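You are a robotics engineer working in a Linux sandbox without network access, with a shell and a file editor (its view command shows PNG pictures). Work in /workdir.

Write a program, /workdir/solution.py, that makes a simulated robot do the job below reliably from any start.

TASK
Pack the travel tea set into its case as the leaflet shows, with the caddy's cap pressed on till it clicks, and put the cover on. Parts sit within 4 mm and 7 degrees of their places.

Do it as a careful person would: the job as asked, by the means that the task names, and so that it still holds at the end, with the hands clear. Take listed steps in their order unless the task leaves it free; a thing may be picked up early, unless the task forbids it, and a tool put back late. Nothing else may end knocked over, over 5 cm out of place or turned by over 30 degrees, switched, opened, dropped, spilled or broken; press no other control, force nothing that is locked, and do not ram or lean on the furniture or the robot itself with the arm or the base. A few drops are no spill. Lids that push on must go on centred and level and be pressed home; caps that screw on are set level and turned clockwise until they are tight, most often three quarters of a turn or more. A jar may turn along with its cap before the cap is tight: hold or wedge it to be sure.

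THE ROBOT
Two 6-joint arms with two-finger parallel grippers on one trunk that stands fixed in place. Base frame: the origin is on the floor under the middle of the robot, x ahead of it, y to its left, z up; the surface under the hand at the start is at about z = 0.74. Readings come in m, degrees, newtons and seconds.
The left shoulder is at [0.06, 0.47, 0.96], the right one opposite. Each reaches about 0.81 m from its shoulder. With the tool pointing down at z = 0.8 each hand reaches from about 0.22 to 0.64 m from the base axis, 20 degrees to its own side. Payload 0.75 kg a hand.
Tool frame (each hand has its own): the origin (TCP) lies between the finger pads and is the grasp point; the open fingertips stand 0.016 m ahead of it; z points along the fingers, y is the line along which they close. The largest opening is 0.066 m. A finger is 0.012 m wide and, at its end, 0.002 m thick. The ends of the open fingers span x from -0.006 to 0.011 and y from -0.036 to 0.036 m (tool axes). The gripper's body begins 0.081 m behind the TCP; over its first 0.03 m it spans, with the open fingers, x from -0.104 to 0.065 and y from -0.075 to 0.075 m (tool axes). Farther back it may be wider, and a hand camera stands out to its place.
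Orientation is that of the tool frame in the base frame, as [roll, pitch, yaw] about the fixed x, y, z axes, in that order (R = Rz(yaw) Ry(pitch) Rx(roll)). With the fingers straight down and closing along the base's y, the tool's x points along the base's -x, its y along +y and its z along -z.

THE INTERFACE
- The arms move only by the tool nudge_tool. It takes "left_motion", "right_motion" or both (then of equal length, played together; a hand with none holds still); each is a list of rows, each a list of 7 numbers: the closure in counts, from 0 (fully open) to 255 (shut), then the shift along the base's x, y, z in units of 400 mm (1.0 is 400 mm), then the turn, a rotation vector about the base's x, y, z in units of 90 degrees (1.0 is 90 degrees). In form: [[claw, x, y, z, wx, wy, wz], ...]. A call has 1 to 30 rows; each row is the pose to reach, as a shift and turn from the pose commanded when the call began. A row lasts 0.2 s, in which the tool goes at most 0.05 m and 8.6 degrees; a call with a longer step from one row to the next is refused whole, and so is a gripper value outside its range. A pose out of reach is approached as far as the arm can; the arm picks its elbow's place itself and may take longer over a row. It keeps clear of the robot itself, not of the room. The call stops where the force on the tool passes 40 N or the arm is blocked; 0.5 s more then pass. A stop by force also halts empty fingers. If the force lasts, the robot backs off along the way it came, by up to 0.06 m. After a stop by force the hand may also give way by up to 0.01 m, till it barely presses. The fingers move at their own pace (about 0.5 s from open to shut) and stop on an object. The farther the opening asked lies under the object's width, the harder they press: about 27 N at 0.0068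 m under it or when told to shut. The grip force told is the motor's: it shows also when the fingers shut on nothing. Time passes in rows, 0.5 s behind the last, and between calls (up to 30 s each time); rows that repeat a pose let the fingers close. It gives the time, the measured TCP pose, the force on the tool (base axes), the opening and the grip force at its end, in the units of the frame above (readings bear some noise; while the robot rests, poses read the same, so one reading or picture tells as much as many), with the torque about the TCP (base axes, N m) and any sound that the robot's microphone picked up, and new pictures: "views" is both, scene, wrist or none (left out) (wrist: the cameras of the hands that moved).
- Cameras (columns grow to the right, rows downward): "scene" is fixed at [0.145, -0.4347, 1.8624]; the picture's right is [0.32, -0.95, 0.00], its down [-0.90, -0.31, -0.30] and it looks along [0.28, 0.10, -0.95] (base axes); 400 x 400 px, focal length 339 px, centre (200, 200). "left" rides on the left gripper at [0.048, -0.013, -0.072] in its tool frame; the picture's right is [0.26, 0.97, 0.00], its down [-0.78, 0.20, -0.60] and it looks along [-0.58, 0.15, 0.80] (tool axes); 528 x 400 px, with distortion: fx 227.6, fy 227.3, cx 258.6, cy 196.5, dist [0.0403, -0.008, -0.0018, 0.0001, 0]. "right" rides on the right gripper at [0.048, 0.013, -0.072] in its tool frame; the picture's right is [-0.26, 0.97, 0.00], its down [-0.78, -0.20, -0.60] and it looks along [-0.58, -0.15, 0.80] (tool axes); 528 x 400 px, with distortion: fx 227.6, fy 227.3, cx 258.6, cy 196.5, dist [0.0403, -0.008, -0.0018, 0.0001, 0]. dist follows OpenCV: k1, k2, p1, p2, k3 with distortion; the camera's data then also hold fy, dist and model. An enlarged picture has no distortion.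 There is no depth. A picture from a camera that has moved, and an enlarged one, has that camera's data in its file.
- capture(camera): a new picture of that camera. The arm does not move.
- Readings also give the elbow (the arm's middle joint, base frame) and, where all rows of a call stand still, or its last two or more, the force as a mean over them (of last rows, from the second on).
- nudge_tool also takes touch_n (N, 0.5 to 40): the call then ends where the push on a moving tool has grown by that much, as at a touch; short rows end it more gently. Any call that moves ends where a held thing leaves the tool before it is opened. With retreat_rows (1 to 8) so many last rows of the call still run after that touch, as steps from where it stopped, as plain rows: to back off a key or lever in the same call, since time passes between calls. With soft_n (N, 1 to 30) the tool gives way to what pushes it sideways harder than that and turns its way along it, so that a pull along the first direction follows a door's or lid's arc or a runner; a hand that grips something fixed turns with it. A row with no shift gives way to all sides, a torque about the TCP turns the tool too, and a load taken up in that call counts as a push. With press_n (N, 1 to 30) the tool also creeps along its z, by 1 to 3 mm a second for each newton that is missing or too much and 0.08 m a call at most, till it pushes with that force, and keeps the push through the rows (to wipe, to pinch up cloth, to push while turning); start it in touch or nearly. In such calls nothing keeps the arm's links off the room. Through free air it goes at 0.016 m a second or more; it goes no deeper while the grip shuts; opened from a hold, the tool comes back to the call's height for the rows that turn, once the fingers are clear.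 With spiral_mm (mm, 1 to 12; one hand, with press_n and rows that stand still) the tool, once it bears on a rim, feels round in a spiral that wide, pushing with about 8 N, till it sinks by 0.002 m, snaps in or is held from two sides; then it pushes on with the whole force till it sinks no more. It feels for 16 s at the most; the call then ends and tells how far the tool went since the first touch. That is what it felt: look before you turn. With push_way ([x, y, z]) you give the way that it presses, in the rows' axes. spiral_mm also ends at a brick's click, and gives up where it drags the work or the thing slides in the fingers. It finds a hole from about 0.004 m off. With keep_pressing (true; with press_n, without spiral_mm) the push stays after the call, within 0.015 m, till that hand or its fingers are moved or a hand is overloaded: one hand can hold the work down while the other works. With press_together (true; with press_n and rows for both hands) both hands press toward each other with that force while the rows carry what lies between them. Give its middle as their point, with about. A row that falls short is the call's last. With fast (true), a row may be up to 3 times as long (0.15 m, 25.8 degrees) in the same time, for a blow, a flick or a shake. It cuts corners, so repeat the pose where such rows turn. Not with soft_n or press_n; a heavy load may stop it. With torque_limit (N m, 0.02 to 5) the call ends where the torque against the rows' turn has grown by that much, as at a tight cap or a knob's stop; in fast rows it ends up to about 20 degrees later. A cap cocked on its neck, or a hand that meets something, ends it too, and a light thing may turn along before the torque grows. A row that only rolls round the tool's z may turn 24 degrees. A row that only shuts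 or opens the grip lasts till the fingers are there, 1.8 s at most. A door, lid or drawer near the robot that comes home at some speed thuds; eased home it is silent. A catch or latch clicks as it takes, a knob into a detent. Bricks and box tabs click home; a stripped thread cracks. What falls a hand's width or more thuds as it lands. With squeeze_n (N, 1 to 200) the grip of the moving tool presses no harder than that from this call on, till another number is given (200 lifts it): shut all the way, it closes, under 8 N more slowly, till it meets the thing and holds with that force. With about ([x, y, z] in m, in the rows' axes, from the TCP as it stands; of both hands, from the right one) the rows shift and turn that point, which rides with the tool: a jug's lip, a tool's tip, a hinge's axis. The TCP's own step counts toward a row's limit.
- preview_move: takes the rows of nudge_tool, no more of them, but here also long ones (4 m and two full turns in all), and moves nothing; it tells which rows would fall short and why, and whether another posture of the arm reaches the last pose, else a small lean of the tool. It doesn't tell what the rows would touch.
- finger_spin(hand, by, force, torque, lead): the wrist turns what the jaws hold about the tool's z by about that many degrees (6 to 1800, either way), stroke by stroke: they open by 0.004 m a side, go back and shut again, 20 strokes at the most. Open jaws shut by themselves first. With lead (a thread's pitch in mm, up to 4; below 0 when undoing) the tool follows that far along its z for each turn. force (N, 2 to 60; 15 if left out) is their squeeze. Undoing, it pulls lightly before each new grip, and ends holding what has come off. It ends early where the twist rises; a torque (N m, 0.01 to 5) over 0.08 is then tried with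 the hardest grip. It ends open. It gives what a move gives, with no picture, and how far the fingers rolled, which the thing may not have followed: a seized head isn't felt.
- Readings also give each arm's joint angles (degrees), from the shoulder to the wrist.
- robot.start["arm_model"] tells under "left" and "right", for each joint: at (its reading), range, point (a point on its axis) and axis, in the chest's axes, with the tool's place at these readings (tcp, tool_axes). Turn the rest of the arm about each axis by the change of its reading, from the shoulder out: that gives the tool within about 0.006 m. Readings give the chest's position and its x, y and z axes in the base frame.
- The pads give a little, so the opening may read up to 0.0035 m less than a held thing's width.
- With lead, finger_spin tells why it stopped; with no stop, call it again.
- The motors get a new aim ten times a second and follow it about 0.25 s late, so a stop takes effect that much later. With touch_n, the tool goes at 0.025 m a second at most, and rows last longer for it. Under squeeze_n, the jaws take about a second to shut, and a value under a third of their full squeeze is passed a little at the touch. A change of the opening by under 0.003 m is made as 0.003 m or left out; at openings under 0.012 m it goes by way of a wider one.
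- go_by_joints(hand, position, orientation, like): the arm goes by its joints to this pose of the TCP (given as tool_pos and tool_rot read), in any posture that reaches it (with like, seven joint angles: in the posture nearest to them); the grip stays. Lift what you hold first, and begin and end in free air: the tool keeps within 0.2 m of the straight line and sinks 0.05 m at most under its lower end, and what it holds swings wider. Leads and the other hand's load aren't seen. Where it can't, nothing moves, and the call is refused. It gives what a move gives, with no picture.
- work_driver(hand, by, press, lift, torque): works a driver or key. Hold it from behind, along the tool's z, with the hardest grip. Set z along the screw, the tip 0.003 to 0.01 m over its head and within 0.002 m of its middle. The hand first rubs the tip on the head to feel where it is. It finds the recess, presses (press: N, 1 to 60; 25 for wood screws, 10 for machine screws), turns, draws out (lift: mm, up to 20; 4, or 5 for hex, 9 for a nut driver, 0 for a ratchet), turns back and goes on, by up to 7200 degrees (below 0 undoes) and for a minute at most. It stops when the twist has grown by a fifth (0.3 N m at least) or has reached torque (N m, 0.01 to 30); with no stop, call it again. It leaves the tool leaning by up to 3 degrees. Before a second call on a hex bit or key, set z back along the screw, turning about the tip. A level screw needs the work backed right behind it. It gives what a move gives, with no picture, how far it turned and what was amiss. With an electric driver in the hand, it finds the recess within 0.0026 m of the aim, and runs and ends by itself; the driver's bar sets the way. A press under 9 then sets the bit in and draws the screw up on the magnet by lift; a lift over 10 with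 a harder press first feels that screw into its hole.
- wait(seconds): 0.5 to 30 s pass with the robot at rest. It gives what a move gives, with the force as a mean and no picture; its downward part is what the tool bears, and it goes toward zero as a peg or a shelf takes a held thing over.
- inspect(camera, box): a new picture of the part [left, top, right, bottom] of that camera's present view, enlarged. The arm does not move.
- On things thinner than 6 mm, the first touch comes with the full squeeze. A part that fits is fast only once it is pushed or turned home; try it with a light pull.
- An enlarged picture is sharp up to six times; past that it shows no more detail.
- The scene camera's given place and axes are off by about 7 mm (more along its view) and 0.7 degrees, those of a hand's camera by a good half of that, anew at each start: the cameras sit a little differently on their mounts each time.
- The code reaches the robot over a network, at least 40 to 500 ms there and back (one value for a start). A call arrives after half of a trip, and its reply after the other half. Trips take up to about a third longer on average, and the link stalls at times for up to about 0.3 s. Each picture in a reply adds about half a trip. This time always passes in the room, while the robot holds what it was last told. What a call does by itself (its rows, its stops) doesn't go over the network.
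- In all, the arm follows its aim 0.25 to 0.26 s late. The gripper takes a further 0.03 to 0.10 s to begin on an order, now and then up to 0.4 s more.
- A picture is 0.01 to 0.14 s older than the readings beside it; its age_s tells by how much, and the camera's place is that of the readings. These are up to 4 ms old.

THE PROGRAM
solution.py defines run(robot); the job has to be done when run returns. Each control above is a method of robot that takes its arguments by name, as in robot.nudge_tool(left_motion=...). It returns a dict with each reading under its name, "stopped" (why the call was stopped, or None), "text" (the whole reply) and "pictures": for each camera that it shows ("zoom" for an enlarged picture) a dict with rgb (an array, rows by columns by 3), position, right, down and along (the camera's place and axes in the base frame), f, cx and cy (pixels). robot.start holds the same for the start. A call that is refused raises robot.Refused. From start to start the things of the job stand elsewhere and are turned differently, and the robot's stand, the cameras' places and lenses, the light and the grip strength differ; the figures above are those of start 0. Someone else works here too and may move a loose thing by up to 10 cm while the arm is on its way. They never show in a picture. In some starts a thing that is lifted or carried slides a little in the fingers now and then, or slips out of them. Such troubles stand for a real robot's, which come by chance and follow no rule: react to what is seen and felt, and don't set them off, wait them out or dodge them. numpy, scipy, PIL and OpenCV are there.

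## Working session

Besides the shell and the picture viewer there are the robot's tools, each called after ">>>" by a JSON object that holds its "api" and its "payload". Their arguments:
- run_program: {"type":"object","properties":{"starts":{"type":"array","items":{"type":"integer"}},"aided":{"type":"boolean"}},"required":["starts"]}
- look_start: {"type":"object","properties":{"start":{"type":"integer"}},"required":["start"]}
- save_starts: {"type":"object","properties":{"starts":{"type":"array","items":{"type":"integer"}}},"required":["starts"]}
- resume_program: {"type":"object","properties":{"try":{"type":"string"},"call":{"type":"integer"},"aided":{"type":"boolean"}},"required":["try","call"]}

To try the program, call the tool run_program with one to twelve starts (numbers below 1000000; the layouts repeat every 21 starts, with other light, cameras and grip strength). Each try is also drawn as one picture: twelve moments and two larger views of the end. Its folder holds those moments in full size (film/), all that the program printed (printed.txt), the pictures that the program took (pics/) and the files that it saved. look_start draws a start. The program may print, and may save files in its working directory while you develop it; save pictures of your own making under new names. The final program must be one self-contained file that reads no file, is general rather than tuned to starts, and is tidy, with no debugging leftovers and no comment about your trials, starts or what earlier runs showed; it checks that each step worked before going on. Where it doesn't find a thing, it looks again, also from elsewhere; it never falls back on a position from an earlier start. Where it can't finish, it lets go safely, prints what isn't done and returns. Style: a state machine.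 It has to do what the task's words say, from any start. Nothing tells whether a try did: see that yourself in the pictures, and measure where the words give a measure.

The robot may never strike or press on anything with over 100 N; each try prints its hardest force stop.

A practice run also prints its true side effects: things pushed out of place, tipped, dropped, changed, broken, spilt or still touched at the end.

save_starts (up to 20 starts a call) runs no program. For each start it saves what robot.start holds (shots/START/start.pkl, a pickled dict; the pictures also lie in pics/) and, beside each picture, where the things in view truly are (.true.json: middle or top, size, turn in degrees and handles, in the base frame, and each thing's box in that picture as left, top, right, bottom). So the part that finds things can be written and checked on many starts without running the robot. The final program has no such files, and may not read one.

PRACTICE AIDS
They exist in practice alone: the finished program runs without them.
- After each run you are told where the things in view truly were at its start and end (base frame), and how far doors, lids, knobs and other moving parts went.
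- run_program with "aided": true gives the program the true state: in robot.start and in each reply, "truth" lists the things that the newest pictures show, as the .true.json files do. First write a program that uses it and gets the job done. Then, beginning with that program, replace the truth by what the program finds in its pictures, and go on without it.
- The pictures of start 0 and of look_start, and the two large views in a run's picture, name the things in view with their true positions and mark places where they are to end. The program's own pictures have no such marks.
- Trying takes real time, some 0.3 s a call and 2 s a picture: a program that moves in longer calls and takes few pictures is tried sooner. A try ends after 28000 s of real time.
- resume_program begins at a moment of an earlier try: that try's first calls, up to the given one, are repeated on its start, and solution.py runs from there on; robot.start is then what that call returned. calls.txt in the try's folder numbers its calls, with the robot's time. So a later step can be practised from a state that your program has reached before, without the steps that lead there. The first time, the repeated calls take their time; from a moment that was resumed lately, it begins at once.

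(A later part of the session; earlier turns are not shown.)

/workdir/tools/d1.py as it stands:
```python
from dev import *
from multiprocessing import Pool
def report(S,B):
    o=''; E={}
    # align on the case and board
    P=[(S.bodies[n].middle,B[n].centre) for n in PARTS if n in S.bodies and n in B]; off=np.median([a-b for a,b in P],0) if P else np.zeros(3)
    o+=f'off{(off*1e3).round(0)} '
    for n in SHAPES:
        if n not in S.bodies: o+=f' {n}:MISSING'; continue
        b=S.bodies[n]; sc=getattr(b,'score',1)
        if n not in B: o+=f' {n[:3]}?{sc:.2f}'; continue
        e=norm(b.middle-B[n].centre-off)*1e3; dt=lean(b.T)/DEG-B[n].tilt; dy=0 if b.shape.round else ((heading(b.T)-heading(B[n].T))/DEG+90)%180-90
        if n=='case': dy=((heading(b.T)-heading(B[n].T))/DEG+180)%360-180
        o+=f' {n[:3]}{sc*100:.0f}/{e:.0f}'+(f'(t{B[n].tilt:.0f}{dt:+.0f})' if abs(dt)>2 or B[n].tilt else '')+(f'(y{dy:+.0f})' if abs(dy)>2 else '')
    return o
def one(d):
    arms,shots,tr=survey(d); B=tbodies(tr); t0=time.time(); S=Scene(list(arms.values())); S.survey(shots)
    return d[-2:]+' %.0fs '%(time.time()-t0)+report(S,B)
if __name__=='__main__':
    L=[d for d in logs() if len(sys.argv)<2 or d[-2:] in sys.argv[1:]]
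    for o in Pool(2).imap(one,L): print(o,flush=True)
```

```bash
cd /workdir && cat src/e_arm.py src/f_find.py
```

```text
# ---------------------------------------------------------------- moving an arm

OPEN = 0.066
FRICTION = np.array([0.33, 0.66, 0.43, 0.1, 0.08, 0.3]) * DEG
SAG = np.array([2.75, 1.5, 3.0]) * DEG
SCATTER = spread(0.5, 0.12)


class Arm:
    """One arm. It rests off its aim by a pose offset, by its sag, and by a friction band against
    each joint's last motion. A Kalman filter learns the three, and every row makes up for them."""

    def __init__(self, robot, hand):
        self.robot, self.hand, self.reply = robot, hand, robot.start
        start = robot.start
        shoulder = start["chest position"] + np.array(start["arm_model"][hand]["point"][1]) @ start["chest axes"]
        self.given_base = self.base = pose(None, shoulder)
        self.side = 1 if hand == "left" else -1
        self.given_mount = inv(self.reading) @ camera_pose(start["pictures"][hand])
        self.mount, self.offset, self.play = self.given_mount, np.zeros(6), np.zeros(6)
        self.lag = np.r_[np.zeros(6), FRICTION, SAG]
        self.lag_doubt = np.diag(np.r_[spread(3, 1.0), 0.2 * FRICTION + 0.02 * DEG, 0.3 * SAG] ** 2)
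        self.aim = self.q - self._slopes(self.q, np.zeros(6))[0] @ self.lag
        self.claw, self.heard = 0.0, ""

    @property
    def reading(self):
        rotation = Rotation.from_euler("xyz", self.reply[self.hand + "_tool_rot"], degrees=True)
        return pose(rotation.as_matrix(), self.reply[self.hand + "_tool_pos"])

    @property
    def q(self):
        return joints(self.given_base, self.reading)[0]

    @property
    def tool(self):
        """Where the tool truly is."""
        return chain(self.base, self.q + self.offset + self.play)[0]

    @property
    def width(self):
        return self.reply[self.hand + "_grip_width"]

    def solve(self, T):
        """True joint angles for true tool poses, and whether the arm can take them."""
        q, near = joints(self.base, T)
        return q, near & np.all((q - self.offset > JOINT_LOW) & (q - self.offset < JOINT_HIGH), axis=-1)

    def drawn_in(self, T):
        """Tool poses drawn toward the shoulder as far as they lie out of easy reach."""
        wrist = T[..., :3, 3] - HAND_LENGTH * T[..., :3, 2] - self.base[:3, 3]
        excess = norm(wrist[..., :2], axis=-1) - np.sqrt(np.maximum((REACH - 4 * MM) ** 2 - wrist[..., 2] ** 2, 0))
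        return shifted(T, -np.maximum(excess, 0)[..., None] * unit(wrist * [1, 1, 0]))

    def _slopes(self, q, way):
        """How the joints' lag depends on the filter's state, and on a change of the tool's pose."""
        T, axes, points = chain(self.given_base, q)
        by_pose = inv(twists(axes, points, T))
        lever = np.cross(axes, T[:3, 3] - 0.12 * T[:3, 2] - points)[:, 2]
        sag = -lever[:, None] * np.eye(4)[[3, 0, 1, 2, 2, 3], :3]
        return np.c_[by_pose[:, :3] @ T[:3, :3].T, by_pose[:, 3:], -np.diag(way), sag], by_pose

    def unsettle(self, shift, tilt, rise=None):
        """Let the filter doubt its pose offset by so many millimetres and degrees more."""
        self.lag_doubt[:6, :6] += np.diag(spread(shift, tilt, rise=rise) ** 2)

    def _send(self, aims, **options):
        """Play joint aims as rows. Returns why the robot stopped short, or None."""
        targets, last = [], chain(self.given_base, self.aim)[0]
        for T in chain(self.given_base, aims)[0]:
            step = log6(inv(last) @ T)
            targets += list(between(last, T, int(max(norm(step[:3]) / 0.048, norm(step[3:]) / (8.2 * DEG))) + 1))
            last = T
        for batch in np.array_split(np.array(targets), (len(targets) + 20) // 21):
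            base = chain(self.given_base, self.aim)[0]
            rotvec = Rotation.from_matrix(batch[:, :3, :3] @ base[:3, :3].T).as_rotvec(degrees=True)
            rows = np.c_[np.full(len(batch), self.claw), (batch[:, :3, 3] - base[:3, 3]) / 0.4, rotvec / 90]
            self.reply = self.robot.nudge_tool(**{self.hand + "_motion": rows.tolist()}, **options)
            self.aim = joints(self.given_base, batch[-1])[0]
            self.heard += self.reply["text"]
            if self.reply["stopped"]:
                self.aim = self.q - self._slopes(self.q, np.zeros(6))[0] @ self.lag
                self.unsettle(5, 1.0)
                return self.reply["stopped"]
        return None

    def follow(self, path, free=True, **options):
        """Go through true joint angles, one row each. Only moves in free air teach the filter."""
        here, way, aims, before = self.q, np.zeros(6), [], self.reading
        for q in np.asarray(path) - self.offset - self.play:
            moves = np.abs(q - here) > 0.05 * DEG
            way, here = np.where(moves, np.sign(q - here), way), np.where(moves, q, here)
            slopes, by_pose = self._slopes(here, way)
            aims.append(here - slopes @ self.lag)
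        stopped = self._send(np.array(aims + aims[-1:] * 2), **options)
        travel = min(norm(log6(inv(before) @ self.reading) * [1, 1, 1, 0.2, 0.2, 0.2]), 0.3)
        self.unsettle(0.1 + 3 * travel, 0.02 + 0.6 * travel)
        if free and not stopped and way.any():
            H, by_pose = slopes[way != 0], by_pose[way != 0]
            noise = by_pose * SCATTER ** 2 @ by_pose.T + (0.04 * DEG) ** 2 * np.eye(len(H))
            gain = self.lag_doubt @ H.T @ inv(H @ self.lag_doubt @ H.T + noise)
            self.lag = self.lag + gain @ ((self.q - self.aim)[way != 0] - H @ self.lag)
            self.lag_doubt -= gain @ H @ self.lag_doubt
        return stopped

    def straight(self, T, step=0.012, **options):
        """Go along a straight line to a true tool pose."""
        way = log6(inv(self.tool) @ T)
        count = int(max(norm(way[:3]) / step, norm(way[3:]) / (5 * DEG))) + 1
        return self.follow(self.solve(between(self.tool, T, count))[0], **options)

    def settle(self, T, within=0.9 * MM, tries=4):
        """Go to a true tool pose, and try again while it is missed."""
        for _ in range(tries):
            stopped = self.straight(T)
            miss = log6(inv(self.tool) @ T)
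            if stopped or (norm(miss[:3]) < within and norm(miss[3:]) < 0.6 * DEG):
                break
        return stopped

    def grip(self, width, **options):
        """Open the fingers to a width, or shut them (width 0), with the joints relaxed."""
        self.claw = float(np.clip(255 * (1 - width / OPEN), 0, 255))
        return self._send(np.array([self.q - self._slopes(self.q, np.zeros(6))[0] @ self.lag] * 4), **options)

    def look(self):
        return Shot(self, self.robot.capture(camera=self.hand)["pictures"][self.hand])


# ---------------------------------------------------------------- finding and tracking things

TABLE, BOARD_TOP = 0.74, 0.748
WORKTOP = ((0.24, 0.76), (-0.45, 0.46))
SHAPES = {"case": CASE, "board": BOARD, "cover": COVER, "basket": BASKET, "leaflet": LEAFLET, **PARTS}
STANDING, ASKEW = spread(15, 0.15, 15, rise=0.3), spread(15, 15)


def yaws(step, span=(0, 360)):
    return turn(2, np.arange(*span, step) * DEG)


def lattice(area, step, z, rotations=np.eye(3)[None]):
    """Poses on a grid over ranges of x and y, with each of some rotations."""
    places = np.stack(np.meshgrid(*(np.arange(*span, step) for span in area), [z]), -1).reshape(-1, 1, 3)
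    return pose(rotations, places).reshape(-1, 4, 4)


def around(point, reach):
    return [(point[k] - reach, point[k] + reach) for k in (0, 1)]


def peaks(shots, patches, poses, count, apart, others=()):
    """The poses that agree best with the shots' colours and lie well apart, each nudged to its best."""
    score, result = likeness(shots, patches, poses), []
    step = spread(0.12 * apart / MM, 0.0, 4.0, 0.0)
    while len(result) < count and score.max(initial=0) > 0.1:
        T = poses[score.argmax()]
        score[norm(poses[:, :2, 3] - T[:2, 3], axis=1) < apart] = 0
        trials = pose(None, T[:3, 3]) @ exp6(Fit.DRAWS[::8] * step) @ pose(T[:3, :3])
        fine = likeness(shots, patches, trials, others)
        result.append((fine.max(), trials[fine.argmax()]))
    return sorted(result, key=lambda entry: -entry[0])


def viewers(shots, shape, T, count):
    """Up to so many of the shots that show a shape best."""
    points = apply(T, shape.points[::max(1, len(shape.points) // 40)])
    merit = [shot.shows(points).mean() / norm(shot.camera[:3, 3] - points.mean(0)) for shot in shots]
    return [shots[i] for i in np.argsort(merit)[::-1][:count] if merit[i] > 0.3]


def toppled(shape, R):
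    """How a part rests when tipped over by a rotation: its pose over the origin, and its patches."""
    rest = pose(R, np.r_[-(R @ shape.middle)[:2], -(shape.points @ R[2]).min()])
    ring = circle(1.0, 0.0, 20)[:, :3] / MM
    reach = (apply(rest, shape.points) @ ring.T).max(0)[:, None] + 8 * MM
    patches = [(points, normals, (paints[0] + " lit",)) for points, normals, paints in shape.patches[-2::-1]]
    if not shape.round:
        patches = [(points, normals @ R, paints) for points, normals, paints in shape.patches[:-1]]
    return rest, patches + [(apply(inv(rest), reach * ring), unit(ring + 0.3 * UP) @ R, GROUND)]


class Scene:
    """The bodies in the room, kept up to date from every picture."""

    def __init__(self, arms):
        self.map, self.bodies = Map(arms), {}

    def others(self, *names):
        return [body for name, body in self.bodies.items() if name not in names]

    def on_board(self, points):
        points = points * [1, 1, 0] + (TABLE + 4 * MM) * UP
        return self.bodies["board"].gap(points) < 0 if "board" in self.bodies else np.zeros(points.shape[:-1], bool)

    def ground(self, name, T):
        """The height that a thing stands at: the table's, or for a part on the board the board's."""
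        return BOARD_TOP if name in PARTS and self.on_board(T[:3, 3]) else TABLE

    def enter(self, name, T):
        """Take a body to be at a pose: flat on the ground if it nearly is so."""
        level = self.ground(name, T)
        flat = lean(T) < 6 * DEG and abs(T[2, 3] - level) < 3.5 * MM
        body = self.bodies.setdefault(name, Body(name, SHAPES[name], T))
        body.T = shifted(levelled(T), (level - T[2, 3]) * UP) if flat else T
        self.map.assume(body, STANDING if flat else ASKEW)

    def sightings(self, shots, sigma, names):
        """Fit the named bodies in each shot, near where they are taken to be."""
        result = []
        for name in names:
            body = self.bodies[name]
            for shot in viewers(shots, body.shape, body.T, 6 if name in PARTS else len(shots)):
                fit = Fit([shot], body.shape, body.T, sigma, self.others(name))
                if fit.support > 0.55 and fit.count > 30:
                    result.append(sighting(shot, body, fit))
        return result

    def find_cameras(self, shots):
        """Find how each camera sits on its hand, from the fingers' edges."""
        found = []
        for shot in shots:
            fit = max((Fit([shot], shot.fingers, shot.camera @ inv(mount), spread(6, 0.45))
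                       for mount in (shot.arm.mount, shot.arm.given_mount)), key=lambda fit: fit.support)
            if fit.support > 0.75:
                fit.information *= 0.2
                found.append(sighting(shot, None, fit))
                self.map.solve(found)
        self.map.solve(found, keep=True)
        for shot in shots:
            shot.mask_fingers()

    def find_landmark(self, shots, name, area, twin):
        """Find the case or the board while the arms' readings are still some degrees off.
        Its twin is the turn after which it looks much the same."""
        shape, options = SHAPES[name], []
        for _, found in peaks(shots, shape.patches, lattice(area, 0.025, TABLE, yaws(12)), 1, 0.08):
            for T in (found, found @ pose(turn(2, twin))):
                fits = []
                near = lattice(around(T[:3, 3], 0.045), 0.013, TABLE, T[:3, :3] @ yaws(6, (-12, 13)))
                for shot in viewers(shots, shape, T, 8):
                    for _, start in peaks([shot], shape.patches, near, 1, 0.05):
                        fit = Fit([shot], shape, Fit([shot], shape, start, spread(8, 3.5, rise=15)).T, spread(4, 2, rise=8))
                        if fit.support > 0.6 and fit.count > 60:
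                            fits.append((shot, fit))
                options.append((sum(fit.count * (fit.support - 0.5) for _, fit in fits), T, fits))
        _, T, fits = max(options, key=lambda option: option[0], default=(0, None, []))
        if fits:
            self.enter(name, T)
        return [sighting(shot, self.bodies[name], fit) for shot, fit in fits]

    def judge(self, shots, name, T):
        """A thing's pose near a guess, with a score from its edges and colours.
        It is taken to stand flat unless a tilted pose fits clearly better."""
        shape, others = SHAPES[name], self.others(name)
        shots, tipped = viewers(shots, shape, T, 5), lean(T) > 35 * DEG
        patches = toppled(shape, T[:3, :3])[1] if tipped else shape.patches

        def rated(start, sigma, trust):
            fit = Fit(shots, shape, start, sigma, others)
            merit = trust * fit.support * (fit.support > 0.5) * likeness(shots, patches, fit.T[None], others)[0]
            return merit, fit.support, fit.T

        if not shape.outlines and not len(shape.edges):
            return likeness(shots, patches, T[None], others)[0], T
        flat = shifted(levelled(T), (self.ground(name, T) - T[2, 3]) * UP)
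        options = [] if tipped else [rated(flat, spread(5, 0.3, 6, rise=0.7), 1.0)]
        if name in PARTS and (tipped or options[0][1] < 0.8):
            middle = pose(None, shape.middle)
            for draws in Fit.DRAWS.reshape(-1, 4, 6).swapaxes(0, 1):
                trials = T @ middle @ exp6(draws * spread(4, 12, 4)) @ inv(middle)
                options.append(rated(trials[likeness(shots, patches, trials).argmax()], spread(2.5, 6), 0.87))
            options.append(rated(max(options, key=lambda option: option[0])[2], spread(1.5, 4), 0.87))
        return max(options, key=lambda option: option[0])[::2]

    def candidates(self, shots, name, area, tilt):
        """Likely poses of a thing within an area, standing or tipped over, each with its score."""
        shape, result = SHAPES[name], []
        rest, patches = toppled(shape, turn(0, tilt)) if tilt else (np.eye(4), shape.patches)
        if name in PARTS:
            rotations = yaws(360) if shape.round and tilt in (0, np.pi) else yaws(20 if shape.round else 12)
            poses, apart = lattice(area, 0.01 if tilt else 0.007, TABLE + 4 * MM, rotations), 0.03
            for body in self.others(name, "board"):
                poses = poses[body.gap(poses[:, :3, 3] + 10 * MM * UP) > (20 if body.name == "leaflet" else 6) * MM]
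        else:
            poses, apart = lattice(area, 0.02, TABLE, yaws(10)), 0.06
        for score, T in peaks(shots, patches, poses @ rest, 8 if tilt else 4, apart, self.others(name)):
            if score > max([0.25] + [entry[0] for entry in result]):
                result.append((*self.judge(shots, name, T), name))
        return result

    def find(self, shots, names, area):
        """Look for things within an area, first standing and then lying. Returns those not found."""
        names = list(names)
        for name in names:
            self.bodies.pop(name, None)
        found = []
        for tilts, needed in (((0,), 0.42), ((55,), 0.42), ((90, 180), 0.3)):
            found += [entry for name in names for tilt in tilts if name in PARTS or not tilt
                      for entry in self.candidates(shots, name, area, tilt * DEG)]
            for score, T, name in sorted(found, key=lambda entry: -entry[0]):
                middle = apply(T, SHAPES[name].middle)
                if name in names and score > needed and all(body.gap(middle) > 4 * MM for body in self.others("board")):
                    self.enter(name, T)
                    self.bodies[name].score = score
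                    names.remove(name)
        return names

    def survey(self, shots):
        """Calibrate the arms on the case and the board, and find everything else."""
        self.find_cameras(shots)
        seen = self.find_landmark(shots, "case", ((0.3, 0.7), (-0.5, 0.2)), np.pi)
        seen += self.find_landmark(shots, "board", ((0.35, 0.65), (-0.15, 0.42)), np.pi / 2)
        self.map.solve(seen)
        for sigma in (spread(6, 1.5), spread(3, 1.0)):
            self.map.solve(self.sightings(shots, sigma, list(self.bodies)))
        self.find(shots, ["cover"], ((0.3, 0.7), (-0.85, -0.25)))
        self.find(shots, ["basket"], ((0.4, 0.65), (0.15, 0.75)))
        self.find(shots, ["leaflet"], ((0.68, 0.9), (-0.5, 0.1)))
        self.find(shots, PARTS, WORKTOP)
        for sigma, keep in ((spread(2.5, 1.5), False), (spread(1.5, 1.0), True)):
            self.map.solve(self.sightings(shots, sigma, [name for name in self.bodies if name not in ("basket", "leaflet")]), keep)
```

```bash
cd /workdir && cat src/g_plan.py build.py exp/survey.py exp/log.py
```

```text
# ---------------------------------------------------------------- planning grips and ways

# Height of the grip on the thing, how far the fingertips reach past it, width there, opening to go in.
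HOLDS = {name: np.array(values) * MM for name, values in {
    "scoop": (12.5, 4.5, 22, 42), "pot": (33, 9, 59.5, 66), "pitcher": (45, 11, 52.5, 66), "caddy": (41, 10, 45, 62),
    "cap": (10, 6, 46, 62), "infuser": (33.5, 4.5, 54, 66), "lid": (21, 4.5, 14, 34), "cover": (112.5, 10, 16, 44),
    **{name: (29, 7, 46.3, 63) for name in PARTS if "cup" in name}}.items()}
TRANSIT, BACK_OFF, LET_GO = 0.828, 0.075, 0.012


@functools.cache
def grips(name):
    """Tool poses, in a thing's frame, that hold it across its y axis, and what each costs.
    The dear ones hold it high up and by the very fingertips, which reaches farther."""
    shape, (height, depth) = SHAPES[name], HOLDS[name][:2]
    table = [(tilt, side, height, depth, (side / 16) ** 2) for side in ((0,) if shape.round else (0, -8, 8, -16, 16, -24, 24))
             for tilt in (0, 9, 18, 26, 33, 40, 46, 52, -9, -18, -26, -33, -40)]
    if shape.round:
        top = max(height, min(shape.height - 5 * MM, height + 9 * MM))
        table += [(tilt, 0, top, reach * MM, 6 - reach) for tilt in (44, 48, 51, 54, 57) for reach in (4, 1, -2)]
    tilt, side, height, depth, cost = np.array(table).T
    R = turn(0, side * DEG) @ turn(1, np.pi - tilt * DEG)
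    return pose(R, height[:, None] * UP - PAD_X * MM * R[..., 0] - (TIP * MM - depth)[:, None] * R[..., 2]), cost


def equivalents(name, T, arm):
    """The poses in which a thing looks the same as at T."""
    if not SHAPES[name].round:
        return T @ pose(yaws(180))
    x, y, _ = T[2, :3] if lean(T) > 30 * DEG else (T - arm.base)[:3, 3] * [1, 1, 0] @ T[:3, :3]
    return T @ pose(turn(2, np.arctan2(y, x)) @ yaws(10))


def skin(x, y, z, step):
    """Points on the faces of a box."""
    axes = [np.linspace(*span, int(np.ceil((span[1] - span[0]) / step)) + 1) for span in (x, y, z)]
    return [p for p in itertools.product(*axes) if any(v in span for v, span in zip(p, (x, y, z)))]


HAND = np.array(skin((-22, 22), (-76, 76), (-100, -73), 19) + skin((22, 66), (-28, 28), (-110, -72), 19)
                + skin((-114, -22), (-28, 28), (-136, -88), 20) + skin((-35, 35), (-30, 30), (-230, -100), 35)) * MM


def hand_cloud(width):
    """Points on the hand at an opening, each with the room that it needs."""
    z = np.array([TIP, 12, 7, 0, -8, -18, -32, -47, -60])
    half, outer = np.interp(-z, [-TIP, 47], [5.1, 27]), np.interp(-z, [-TIP, 21, 47], [2.5, 17.5, 26])
    points = [np.c_[PAD_X + s * half, side * (width / MM / 2 + y), z] * MM
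              for side in (-1, 1) for s in (-1, 0, 1) for y in ((TIP - z) * 0.09, outer)]
    return np.r_[np.c_[np.concatenate(points), np.tile(1 + (TIP - z) / 20, len(points)) * MM],
                 np.c_[HAND, np.full(len(HAND), 6 * MM)]]


def clearance(poses, cloud, bodies, floor=TABLE, most=0.02):
    """For each tool pose, the least room that a cloud has to spare, up to a limit."""
    P = apply(np.float32(poses), np.float32(cloud[:, :3]))
    room = np.minimum(P[..., 2] - floor, most + cloud[:, 3])
    for body in bodies:
        corners = apply(body.T, body.shape.corners)
        low, high = corners.min(0) - most - 6 * MM, corners.max(0) + most + 6 * MM
        near = np.nonzero((P[..., 2] < high[2]) & (P[..., 1] < high[1]) & (P[..., 1] > low[1])
                          & (P[..., 0] < high[0]) & (P[..., 0] > low[0]))
        room[near] = np.minimum(room[near], body.gap(P[near]))
    return (room - cloud[:, 3]).min(-1)


def backed(T, by):
    return shifted(T, -by * T[..., :3, 2])


def raised(T, cloud):
    """Tool poses lifted, where need be, till a cloud clears everything that stands on the table."""
    lowest = apply(T, cloud[:, :3])[..., 2].min(-1)
    return shifted(T, np.maximum(TRANSIT - lowest, 0)[..., None] * UP)


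def strain(arm, T):
    """How awkward tool poses are for an arm (infinite where it cannot take them)."""
    q, possible = arm.solve(T)
    roll, pitch, spin = np.abs(np.moveaxis(q[..., 3:] / DEG, -1, 0))
    cost = ((np.maximum(42 - q[..., 2] / DEG, 0) / 12) ** 2 + (np.maximum(26 - pitch, 0) / 8) ** 2
            + (roll / 70) ** 4 + (spin / 150) ** 4)
    return np.where(possible, cost, np.inf)


def stances(arm, name, T, bodies, opening):
    """For each grip, the best tool pose on a thing that is at a pose, and its cost."""
    poses = equivalents(name, T, arm)
    tools = poses[:, None] @ grips(name)[0]
    lift = max(TRANSIT - apply(poses[0], SHAPES[name].points)[:, 2].min(), 0.02) * UP
    away = arm.drawn_in(np.stack([shifted(tools, lift), backed(tools, BACK_OFF)]))
    cost = (strain(arm, tools) + 0.3 * strain(arm, away).sum(0) + 0.5 * grips(name)[1]
            + ((np.pi - lean(tools)) / (32 * DEG)) ** 2 + (tools[..., 2, 1] / 0.25) ** 2)
    cloud, tried = hand_cloud(opening), np.zeros(cost.shape, bool)
    for _ in range(len(poses)):
        best = cost.argmin(0), np.arange(cost.shape[1])
        fresh = tuple(index[~tried[best] & np.isfinite(cost[best])] for index in best)
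        if not len(fresh[0]):
            break
        T = tools[fresh]
        room = clearance(T, cloud, bodies)
        way = np.stack([backed(T, by) for by in (0.025, 0.05, BACK_OFF)] + [shifted(T, share * lift) for share in (0.4, 1)])
        spare = np.minimum(clearance(arm.drawn_in(way), cloud, bodies).min(0), clearance(T, cloud[cloud[:, 2] < -0.03], bodies))
        cost[fresh] += np.where(np.minimum(room, spare) > -0.3 * MM, 2 * (1 - spare / 0.02) ** 4 + np.exp(-room / MM), np.inf)
        tried[fresh] = True
    best = cost.argmin(0), np.arange(cost.shape[1])
    return cost[best], tools[best]


class Leg:
    """One arm's way to take a thing from one pose to another with one grip."""

    def __init__(self, arm, name, source, target, goal):
        costs = source[0] + target[0]
        k = costs.argmin()
        self.arm, self.cost, self.grip, self.goal = arm, costs[k], grips(name)[0][k], goal
        self.take, self.leave = source[1][k], target[1][k]


def free_spots(scene, name):
    """Poses on flat, open ground between the arms where a part could be set down."""
    shape, bodies = SHAPES[name], scene.others(name, "board")
    spots = lattice(((0.31, 0.6), (-0.3, 0.3)), 0.015, TABLE, yaws(360 if shape.round else 30, (0, 180)))
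    foot = apply(spots, shape.patches[-1][0] * [1, 1, 0])
    on_board = scene.on_board(foot)
    spots[on_board.all(1), 2, 3] = BOARD_TOP
    room = np.min([body.gap(foot + 0.012 * UP).min(1) for body in bodies], axis=0)
    fit = (on_board.all(1) | ~on_board.any(1)) & (room > 0.012) & (foot[..., 0].min(1) > 0.275)
    spots, room = spots[fit], room[fit]
    far = np.hypot(spots[:, 0, 3] - 0.06, np.abs(spots[:, 1, 3]) + 0.47)
    return spots, np.maximum(far - 0.55, 0) / 0.04 + np.maximum(0.05 - room, 0) / 0.02


def plan(scene, arms, name, goal):
    """The next leg toward a goal pose: straight there, or to a free spot from where it goes better."""
    bodies, (_, _, width, opening) = scene.others(name), HOLDS[name]

    def table(T, opening):
        return {arm: stances(arm, name, T, bodies, opening) for arm in arms}

    def best(sources, targets, T):
        return min((Leg(arm, name, sources[arm], targets[arm], T) for arm in arms), key=lambda leg: leg.cost)

    sources, targets = table(scene.bodies[name].T, opening), table(goal, min(width + LET_GO, OPEN))
    choice = best(sources, targets, None)
    if name in PARTS:
        least, (spots, costs) = choice.cost - 3.0, free_spots(scene, name)
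        for count in range(30):
            if not len(spots) or least < costs.min() + 0.5 or (count > 5 and least < 12):
                break
            spot, cost = spots[costs.argmin()], costs.min()
            apart = (norm(spots[:, :2, 3] - spot[:2, 3], axis=1) > 0.04) | (np.abs(spots[:, :3, 0] @ spot[:3, 0]) < 0.95)
            spots, costs, there = spots[apart], costs[apart], table(spot, opening)
            leg = best(sources, there, spot)
            total = leg.cost + best(there, targets, None).cost + 0.3 * cost
            if total < least:
                least, choice = total, leg
    return choice if np.isfinite(choice.cost) else None


def route(arm, goal, cloud, bodies):
    """Joint angles for a way to a tool pose: direct where that is clear, else higher and nearer the shoulder."""
    start, best = arm.tool, (-np.inf, None)
    for rise, pull in ((0, 0), (0.03, 0), (0.03, 0.04), (0.07, 0.06), (0.1, 0.12), (0.12, 0.18)):
        vias = [shifted(T, rise * UP - pull * unit((T - arm.base)[:3, 3] * [1, 1, 0])) for T in (start, goal) if rise]
        q, possible = arm.solve(np.array([start] + vias + [goal]))
        if not possible[1:].all():
            continue
        marks = np.r_[0, np.cumsum(np.abs(np.diff(q, axis=0) / [1, 1, 1.5, 2, 2, 2]).max(1) + 1e-6)]
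        count = int(marks[-1] / (3.5 * DEG)) + 3
        at = marks[-1] * (0.5 - 0.5 * np.cos(np.pi * np.arange(count + 1) / count))
        path = np.stack([np.interp(at, marks, angles) for angles in q.T], 1)
        tools, _, points = chain(arm.base, path)
        room = clearance(tools, cloud, bodies, TRANSIT - 0.025, 0.03)
        forearm = points[:, 2:3] + np.linspace(0, 1, 7)[:, None] * (points[:, 3:4] - points[:, 2:3])
        room = np.min([room] + [body.gap(forearm).min(1) - 0.035 for body in bodies if body.name == "leaflet"], axis=0)
        needed = np.min([room[k] - 2 * MM + 0.2 * norm(tools[:, :3, 3] - tools[k, :3, 3], axis=1) for k in (0, -1)], axis=0)
        best = max(best, ((room - np.minimum(needed, 0.015)).min(), path[1:]), key=lambda entry: entry[0])
        if best[0] >= 0:
            break
    return best[1]


# Where each thing belongs: on what, at which place in that, and how far it has to go in.
SEATS = {"scoop": ("case", (*SLOT, FOAM - 7), 7),
         **{name: ("case", (x, y, FLOOR), FOAM - FLOOR) for name, (x, y, _) in POCKETS.items()},
         "cap": ("caddy", (0, 0, 55), 8), "infuser": ("pot", (0, 0, 18), 28), "lid": ("infuser", (0, 0, 31), 6),
         "cover": ("case", (0, 0, FLOOR), 20)}


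import glob,sys
def source(extra=()): return ''.join(open(f).read() for f in sorted(glob.glob('/workdir/src/*.py'))+list(extra))
if __name__=='__main__':
    s=source(sys.argv[1:]); open('/workdir/solution.py','w').write(s.rstrip()+'\n'); compile(s,'solution','exec'); print(len(s.splitlines()),'lines')

SURVEY = {
    "left": [(0.33, 0.25, 1.03, 0, -10), (0.44, 0.26, 1.00, -20, -20), (0.52, 0.30, 0.97, -10, 5),
             (0.44, 0.24, 0.99, 55, -5), (0.50, 0.12, 0.96, -38, 12), (0.35, 0.09, 1.00, -52, -10),
             (0.44, 0.22, 0.98, -115, -5)],
    "right": [(0.33, -0.22, 1.03, 0, -10), (0.42, -0.23, 1.00, 30, -20), (0.34, -0.09, 1.00, 52, -10),
              (0.48, -0.12, 0.96, 40, 12), (0.43, -0.25, 0.98, 115, -5), (0.43, -0.28, 1.01, -50, -5),
              (0.34, -0.54, 1.07, 0, -10), (0.46, -0.58, 1.03, -20, -15)]}
def jpath(arm, T):
    a, b = arm.q + arm.offset, arm.solve(T)[0]
    n = int(np.abs(b - a).max() / (5 * DEG)) + 2
    return a + (b - a) * (0.5 - 0.5 * np.cos(np.pi * np.arange(1, n + 1) / n))[:, None]
def run(robot):
    robot = Logged(robot)
    arms = [Arm(robot, h) for h in HANDS]
    park = lambda a: pose(pointing(a.side * 45 * DEG), a.shoulder + [0.21, a.side * 0.21, 0.08])
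    R = []
    def go(a, T):
        a.follow(jpath(a, T)); e = [norm((a.tool - T)[:3, 3])]
        for i in range(2): a.straight(shifted(T, [0, 0, -0.012 * i])); e.append(norm((a.tool - shifted(T, [0, 0, -0.012 * i]))[:3, 3]))
        R.append(e)
    for a in arms: a.follow(jpath(a, park(a)))
    scene = View(robot.capture(camera="scene")["pictures"]["scene"])
    for x, y in itertools.product((0.39, 0.62), (0.27, 0.03, -0.21, -0.45, -0.69)):
        uv = scene.project(np.array(list(itertools.product((x - .15, x + .15), (y - .15, y + .15), (.74, .8)))))
        c, h = uv.mean(0), np.ptp(uv, axis=0).max() / 2
        b = np.clip(np.r_[c - h, c + h], 0, 400).round().astype(int)
        if min(b[2:] - b[:2]) > 20: robot.inspect(camera="scene", box=b.tolist())
    for a in arms:
        for x, y, z, az, tilt in SURVEY[a.hand]:
            go(a, pose(pointing(az * DEG, tilt * DEG), [x, y, z])); a.look()
        a.follow(jpath(a, park(a)))
    print(np.round(np.median(R, 0) * 1e3, 1), np.round(np.max(R, 0) * 1e3, 1))
    robot.save()


class Logged:
    def __init__(s, robot):
        s.robot, s.start, s.Refused, s.log, s.tag = robot, robot.start, robot.Refused, [], ""
        s.log.append(dict(name="start", tag="", args={}, out=dict(robot.start)))
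    def __getattr__(s, name):
        def call(**k):
            o = getattr(s.robot, name)(**k)
            s.log.append(dict(name=name, tag=s.tag, args=k, out=dict(o)))
            return o
        return call
    def save(s):
        import pickle
        pickle.dump(s.log, open("log.pkl", "wb"))
```

```bash
cd /workdir && cat tools/dev.py tools/p1.py tools/d2.py tools/ed.py; ls runs out; cat shots/0/pics/*scene*.true.json | head -60
```

```text
import sys,pickle,glob,time; sys.path[:0]=['/workdir','/workdir/tools']
import build
open('/workdir/tools/sol.py','w').write(build.source())
from sol import *
import sol
from mont import mont,save
np.set_printoptions(suppress=True,linewidth=170,precision=2)
def loadlog(run): return pickle.load(open(sorted(glob.glob(f'/workdir/runs/{run}*/log.pkl'))[0],'rb'))
def dots(v,pts,im=None,col=(255,0,255),S=2):
    if im is None: im=cv2.resize(v.rgb,None,fx=S,fy=S,interpolation=cv2.INTER_CUBIC)
    for u in pts: cv2.circle(im,tuple(int(x) for x in np.round((u+.5)*S-.5)),1,col,-1)
    return im
def logs(): return sorted(glob.glob('/workdir/runs/010*')+glob.glob('/workdir/runs/015*'))
def survey(d):
    log=pickle.load(open(d+'/log.pkl','rb'))
    class R: start=log[0]['out']
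    arms={h:Arm(R,h) for h in HANDS}; shots=[]; tr={}
    for e in log:
        for t in e['out'].get('truth') or []:
            tr.setdefault((t['name'],tuple(np.round(t['centre'],2))),t)
        if e['name']=='nudge_tool':
            for a in arms.values(): a.reply=e['out']
        if e['name']=='capture' and e['args']['camera'] in HANDS:
            h=e['args']['camera']; shots.append(Shot(arms[h],e["out"]["pictures"][h])); shots[-1].rgb=e["out"]["pictures"][h]["rgb"]
    return arms,shots,list(tr.values())
def draw(s,bodies,S=1.5,im=None,col=(255,0,255)):
    if im is None: im=cv2.resize(s.rgb,None,fx=S,fy=S,interpolation=cv2.INTER_CUBIC)
    for b in bodies:
        e=s.edges(b.shape,b.T,[o for o in bodies if o is not b])[0] if len(b.shape.edges) or b.shape.outlines else np.concatenate([s.pixels(apply(inv(s.camera)@b.T,p[0])) for p in b.shape.patches])
        for u in e: cv2.circle(im,tuple(int(x) for x in np.round((u+.5)*S-.5)),int(S>2.5 or len(b.shape.edges)+len(b.shape.outlines)==0),col,-1)
    return im
NAMES={'fitted tea case':'case','clay brewing pot':'pot','sharing pitcher':'pitcher','sealed travel caddy':'caddy','steel infuser':'infuser','clay pot lid':'lid','bamboo tea scoop':'scoop','bamboo case cover':'cover','travel caddy cap':'cap','tea ware board':'board','bamboo washing basket':'basket','travel tea set leaflet':'leaflet'}
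def shape_of(n): return PARTS.get(n) or dict(case=CASE,cover=COVER,board=BOARD,basket=BASKET,leaflet=LEAFLET)[n]
def tbodies(tr):
    out={}; cups=['green cup','blue cup','white cup','black cup']
    for t in tr:
        n=NAMES.get(t['name']) or (cups.pop(0) if t['name']=='tasting cup' and cups else None)
        if not n or n in out: continue
        b=Body(n,shape_of(n),pose(turn(2,(t['yaw']+(90 if n in('basket','leaflet') else 0))*DEG),np.array(t['centre'])-[0,0,t['size'][2]/2])); b.tilt=t['tilt']; b.centre=np.array(t['centre']); b.half=t['size'][2]/2
        if b.tilt==0: b.T[2,3]=t['foot_top_z'][0]
        out[n]=b
    return out
def fit_fingers(M,s):
    f=max((Fit([s],s.fingers,s.camera@inv(m),spread(6,.45)) for m in (s.arm.mount,s.arm.given_mount)),key=lambda f:f.support)
    if f.support>.75: f.information=f.information*.2; M.add(s,None,f); M.solve(2)
    return f.support
def calibrated(d):
    arms,shots,tr=survey(d); B=tbodies(tr); A,P,T=pickle.load(open('/workdir/out/tcal.pkl','rb'))[d]
    for h in HANDS: arms[h].offset,arms[h].mount,arms[h].base=A[h]
    for s,p in zip(shots,P): s.play=p; s.mask_fingers()
    for n,b in B.items(): b.T=T[n]
    return arms,shots,B
from d2 import *
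def scenes():
    out={}
    for k,d in L.items(): S,shots,B=cached(d); out[int(k)%21]=(S,[shots[0].arm,shots[-1].arm])
    for i in range(21):
        if i in out: continue
        st=pickle.load(open(f'../shots/{i}/start.pkl','rb'))
        class R: start=st
        arms=[Arm(R,h) for h in HANDS]; S=Scene(arms); tr=[]
        import json
        for f in sorted(glob.glob(f'../shots/{i}/**/*scene*.true.json',recursive=True)):
            j=json.load(open(f)); tr+=j if isinstance(j,list) else j.get('things',j)
        S.bodies=tbodies(tr); out[i]=(S,arms)
    return out
def one(a):
    i,(S,arms)=a; o=f'{i:2d} '; t0=time.time()
    for n,(par,at,ent) in SEATS.items():
        if n not in S.bodies or par not in S.bodies: o+=f' {n[:3]}?'; continue
        goal=S.bodies[par].T@pose(None,np.array(at)*MM+(.002*UP if n=='scoop' else 0)); o+=f' {n[:3]}:'
        for _ in range(3):
            g=plan(S,arms,n,goal)
            if g is None: o+='NONE'; break
            o+=f'{g.arm.hand[0].upper()}{(np.pi-lean(g.take))/DEG:.0f}/{(np.pi-lean(g.leave))/DEG:.0f}'+(f'[{g.cost:.0f}]' if g.cost>6 else '')
            if g.goal is None: break
            S.bodies[n].T=g.goal
        S.bodies[n].T=goal
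    return o+' %.0fs'%(time.time()-t0)
if __name__=='__main__':
    A=scenes()
    for v in A.values():
        for a in v[1]: a.robot=None; a.reply=None
    for o in Pool(2).imap(one,[e for e in sorted(A.items()) if len(sys.argv)<2 or str(e[0]) in sys.argv[1:]]): print(o,flush=True)
# survey once, cache the scene
from d1 import *
def one(d):
    arms,shots,tr=survey(d); B=tbodies(tr); S=Scene(list(arms.values())); S.survey(shots)
    return d,({h:(a.offset,a.mount,a.base) for h,a in arms.items()},[s.play for s in shots],{n:b.T for n,b in S.bodies.items()})
def cached(d):
    arms,shots,tr=survey(d); B=tbodies(tr); A,P,T=pickle.load(open('../out/scal.pkl','rb'))[d]; S=Scene(list(arms.values()))
    for h in HANDS: arms[h].offset,arms[h].mount,arms[h].base=A[h]
    for s,p in zip(shots,P): s.play=p; s.mask_fingers()
    for n,t in T.items(): S.bodies[n]=Body(n,SHAPES[n],t)
    return S,shots,B
L={d[-2:]:d for d in logs()}
if __name__=='__main__': pickle.dump(dict(Pool(2).map(one,logs())),open('../out/scal.pkl','wb'))
def sub(f,a,b):
    f=f if f.startswith('/') else '/workdir/'+f
    s=open(f).read(); assert s.count(a)>=1,(f,a); open(f,'w').write(s.replace(a,b))
out:
cal1.pkl
cal2.pkl
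fing.pkl
m1.png
m2.png
scal.pkl
t7.pkl
tcal.pkl
v3.pkl
v4.pkl

runs:
002_start1
004_start0
005_start14
006_start14
007_start14
007_start8
008_start18
008_start6
008_start8
009_start6
010_start21
010_start22
010_start23
010_start24
010_start25
010_start26
010_start27
010_start28
010_start29
010_start30
010_start31
011_start21
012_start21
013_start21
014_start21
015_start32
015_start33
015_start35
015_start37
015_start40
{"time_s": 0.0, "things": [{"name": "fitted tea case", "centre": [0.482, -0.362, 0.753], "size": [0.292, 0.202, 0.027], "yaw": -105.0, "tilt": 0, "foot_top_z": [0.74, 0.767], "box": [166, 168, 263, 250]}, {"name": "clay brewing pot", "centre": [0.676, 0.064, 0.763], "size": [0.06, 0.06, 0.046], "yaw": 24.0, "tilt": 0, "foot_top_z": [0.74, 0.786], "box": [109, 109, 126, 128]}, {"name": "sharing pitcher", "centre": [0.581, 0.1, 0.778], "size": [0.054, 0.054, 0.06], "yaw": -126.0, "tilt": 0, "foot_top_z": [0.748, 0.808], "box": [88, 126, 106, 145]}, {"name": "sealed travel caddy", "centre": [0.598, -0.131, 0.779], "size": [0.045, 0.045, 0.063], "yaw": 46.0, "tilt": 0, "foot_top_z": [0.748, 0.811], "box": [152, 141, 167, 160]}, {"name": "tasting cup", "centre": [0.433, -0.103, 0.765], "size": [0.047, 0.047, 0.034], "yaw": 92.0, "tilt": 0, "foot_top_z": [0.748, 0.782], "box": [128, 183, 142, 198]}, {"name": "tasting cup", "centre": [0.42, 0.062, 0.765], "size": [0.047, 0.047, 0.034], "yaw": -90.0, "tilt": 0, "foot_top_z": [0.748, 0.782], "box": [81, 173, 96, 187]}, {"name": "tasting cup", "centre": [0.313, -0.139, 0.765], "size": [0.047, 0.047, 0.034], "yaw": -67.0, "tilt": 0, "foot_top_z": [0.748, 0.782], "box": [124, 219, 139, 234]}, {"name": "tasting cup", "centre": [0.42, -0.03, 0.765], "size": [0.047, 0.047, 0.034], "yaw": -90.0, "tilt": 0, "foot_top_z": [0.748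, 0.782], "box": [106, 180, 121, 195]}, {"name": "steel infuser", "centre": [0.5, -0.122, 0.766], "size": [0.054, 0.054, 0.037], "yaw": -90.0, "tilt": 0, "foot_top_z": [0.748, 0.785], "box": [139, 166, 155, 184]}, {"name": "clay pot lid", "centre": [0.5, 0.062, 0.761], "size": [0.055, 0.055, 0.027], "yaw": -90.0, "tilt": 0, "foot_top_z": [0.748, 0.775], "box": [92, 155, 108, 169]}, {"name": "bamboo tea scoop", "centre": [0.323, 0.012, 0.755], "size": [0.106, 0.022, 0.015], "yaw": -25.0, "tilt": 0, "foot_top_z": [0.748, 0.763], "box": [78, 198, 106, 224]}, {"name": "bamboo case cover", "centre": [0.473, -0.697, 0.8], "size": [0.29, 0.2, 0.12], "yaw": 178.0, "tilt": 0, "foot_top_z": [0.74, 0.86], "handles": [[0.473, -0.697, 0.853]], "box": [265, 179, 356, 288]}, {"name": "travel caddy cap", "centre": [0.497, -0.012, 0.756], "size": [0.046, 0.046, 0.016], "yaw": -4.0, "tilt": 0, "foot_top_z": [0.748, 0.764], "box": [112, 162, 126, 175]}, {"name": "tea ware board", "centre": [0.46, -0.03, 0.744], "size": [0.28, 0.32, 0.008], "yaw": -90.0, "tilt": 0, "foot_top_z": [0.74, 0.748], "box": [65, 131, 173, 235]}, {"name": "checked towel", "centre": [0.394, 0.3, 0.762], "corners": [[0.303, 0.192, 0.76], [0.483, 0.193, 0.767], [0.502, 0.415, 0.76], [0.302, 0.4, 0.757]], "top_z": 0.797, "own_corners": [[0.302, 0.399, 0.771], [0.302, 0.193, 0.774], [0.489, 0.206, 0.746], [0.5, 0.417, 0.746]], "lies_open": 0.36, "box": [2, 133, 63, 198]}, {"name": "bamboo washing basket", "centre": [0.5, 0.3, 0.777], "size": [0.28, 0.41, 0.075], "yaw": -90.0, "tilt": 0, "foot_top_z": [0.74, 0.815], "box": [0, 78, 97, 205]}]}
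```

View /workdir/start0/pics/000_scene.png

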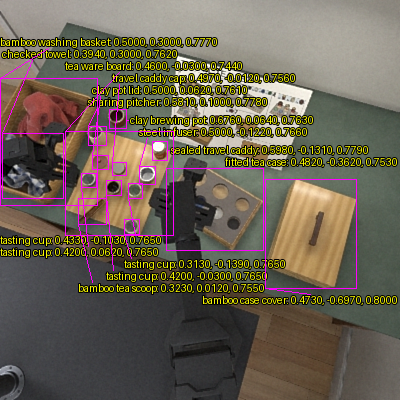

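```bash
cd /workdir && df -h . | tail -1 && du -sh runs && ls runs/015_start32 runs/015_start32/pics | head -30 && head -5 runs/015_start32/calls.txt && python - <<'E'
import pickle
log=pickle.load(open('runs/015_start32/log.pkl','rb'))
e=[e for e in log if e['name']=='nudge_tool'][3]
print(e['out'].keys()); print(e['out']['text'])
e=[e for e in log if e['name']=='capture'][3]
print(e['out'].keys()); print(e['out']['text']); print({k:v for k,v in list(e['out']['pictures'].values())[0].items() if k!='rgb'})
E
```

```text
/dev/vda        252G  2.4G   79G   3% /
649M	runs
runs/015_start32:
calls.txt
film
film.png
log.pkl
pics
printed.txt
solution.py

runs/015_start32/pics:
000_left.json
000_left.png
000_right.json
000_right.png
000_scene.json
000_scene.png
007_scene.json
007_scene.png
008_zoom.json
008_zoom.png
009_zoom.json
009_zoom.png
010_zoom.json
010_zoom.png
011_zoom.json
011_zoom.png
012_zoom.json
012_zoom.png
013_zoom.json
013_zoom.png
1 3.2 s nudge_tool
2 6.1 s nudge_tool
3 9.4 s nudge_tool
4 12.3 s nudge_tool
5 12.6 s capture
dict_keys(['stopped', 'text', 'clock', 'left_tool_pos', 'left_tool_rot', 'left_contact_force', 'left_mean force', 'left_wrist_torque', 'left_grip_width', 'left_grasp_force', 'left_joint angles', 'left_elbow', 'right_tool_pos', 'right_tool_rot', 'right_contact_force', 'right_mean force', 'right_wrist_torque', 'right_grip_width', 'right_grasp_force', 'right_joint angles', 'right_elbow', "right joints allow a turn about the tool's z of", 'chest position', 'chest axes', 'truth', 'pictures'])
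clock: 12.3
left_tool_pos: [0.2688, 0.6789, 1.0394]
left_tool_rot: [179.7, 0.0, -134.9]
left_contact_force: [3.9, 2.3, 0.1]
left_mean force: [4.44, 2.86, 0.5]
left_wrist_torque: [0.1, -0.01, 0.09]
left_grip_width: 0.066
left_grasp_force: 0.0
left_joint angles: [-44.8, -11.8, 0.0, 106.9, -0.3, 85.0, 0.2]
left_elbow: [0.058, 0.4679, 1.266]
right_tool_pos: [0.2702, -0.6791, 1.0387]
right_tool_rot: [-179.7, -0.1, 135.1]
right_contact_force: [6.8, -4.7, 2.2]
right_mean force: [6.82, -4.87, 2.75]
right_wrist_torque: [0.06, -0.05, -0.18]
right_grip_width: 0.066
right_grasp_force: 0.0
right_joint angles: [-44.6, -11.6, 0.0, 106.8, -0.3, 84.9, 0.3]
right_elbow: [0.0591, -0.469, 1.2662]
right joints allow a turn about the tool's z of: [170.0, -170.0]
chest position: [0.0001, -0.0, 0.96]
chest axes: [[1.0, 0.0, 0.0], [0.0, 1.0, 0.0], [0.0, 0.0, 1.0]]
dict_keys(['stopped', 'text', 'taken', 'truth', 'pictures'])
taken
{'position': array([0.4638, 0.2973, 1.0262]), 'right': array([-0.0822,  0.9963, -0.0239]), 'down': array([0.7424, 0.0772, 0.6654]), 'along': array([ 0.6648,  0.037 , -0.7461]), 'f': 227.6, 'cx': 258.6, 'cy': 196.5, 'fy': 227.3, 'dist': array([ 0.0403, -0.008 , -0.0018,  0.0001,  0.    ]), 'model': 'radial', 'age_s': 0.048}
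```

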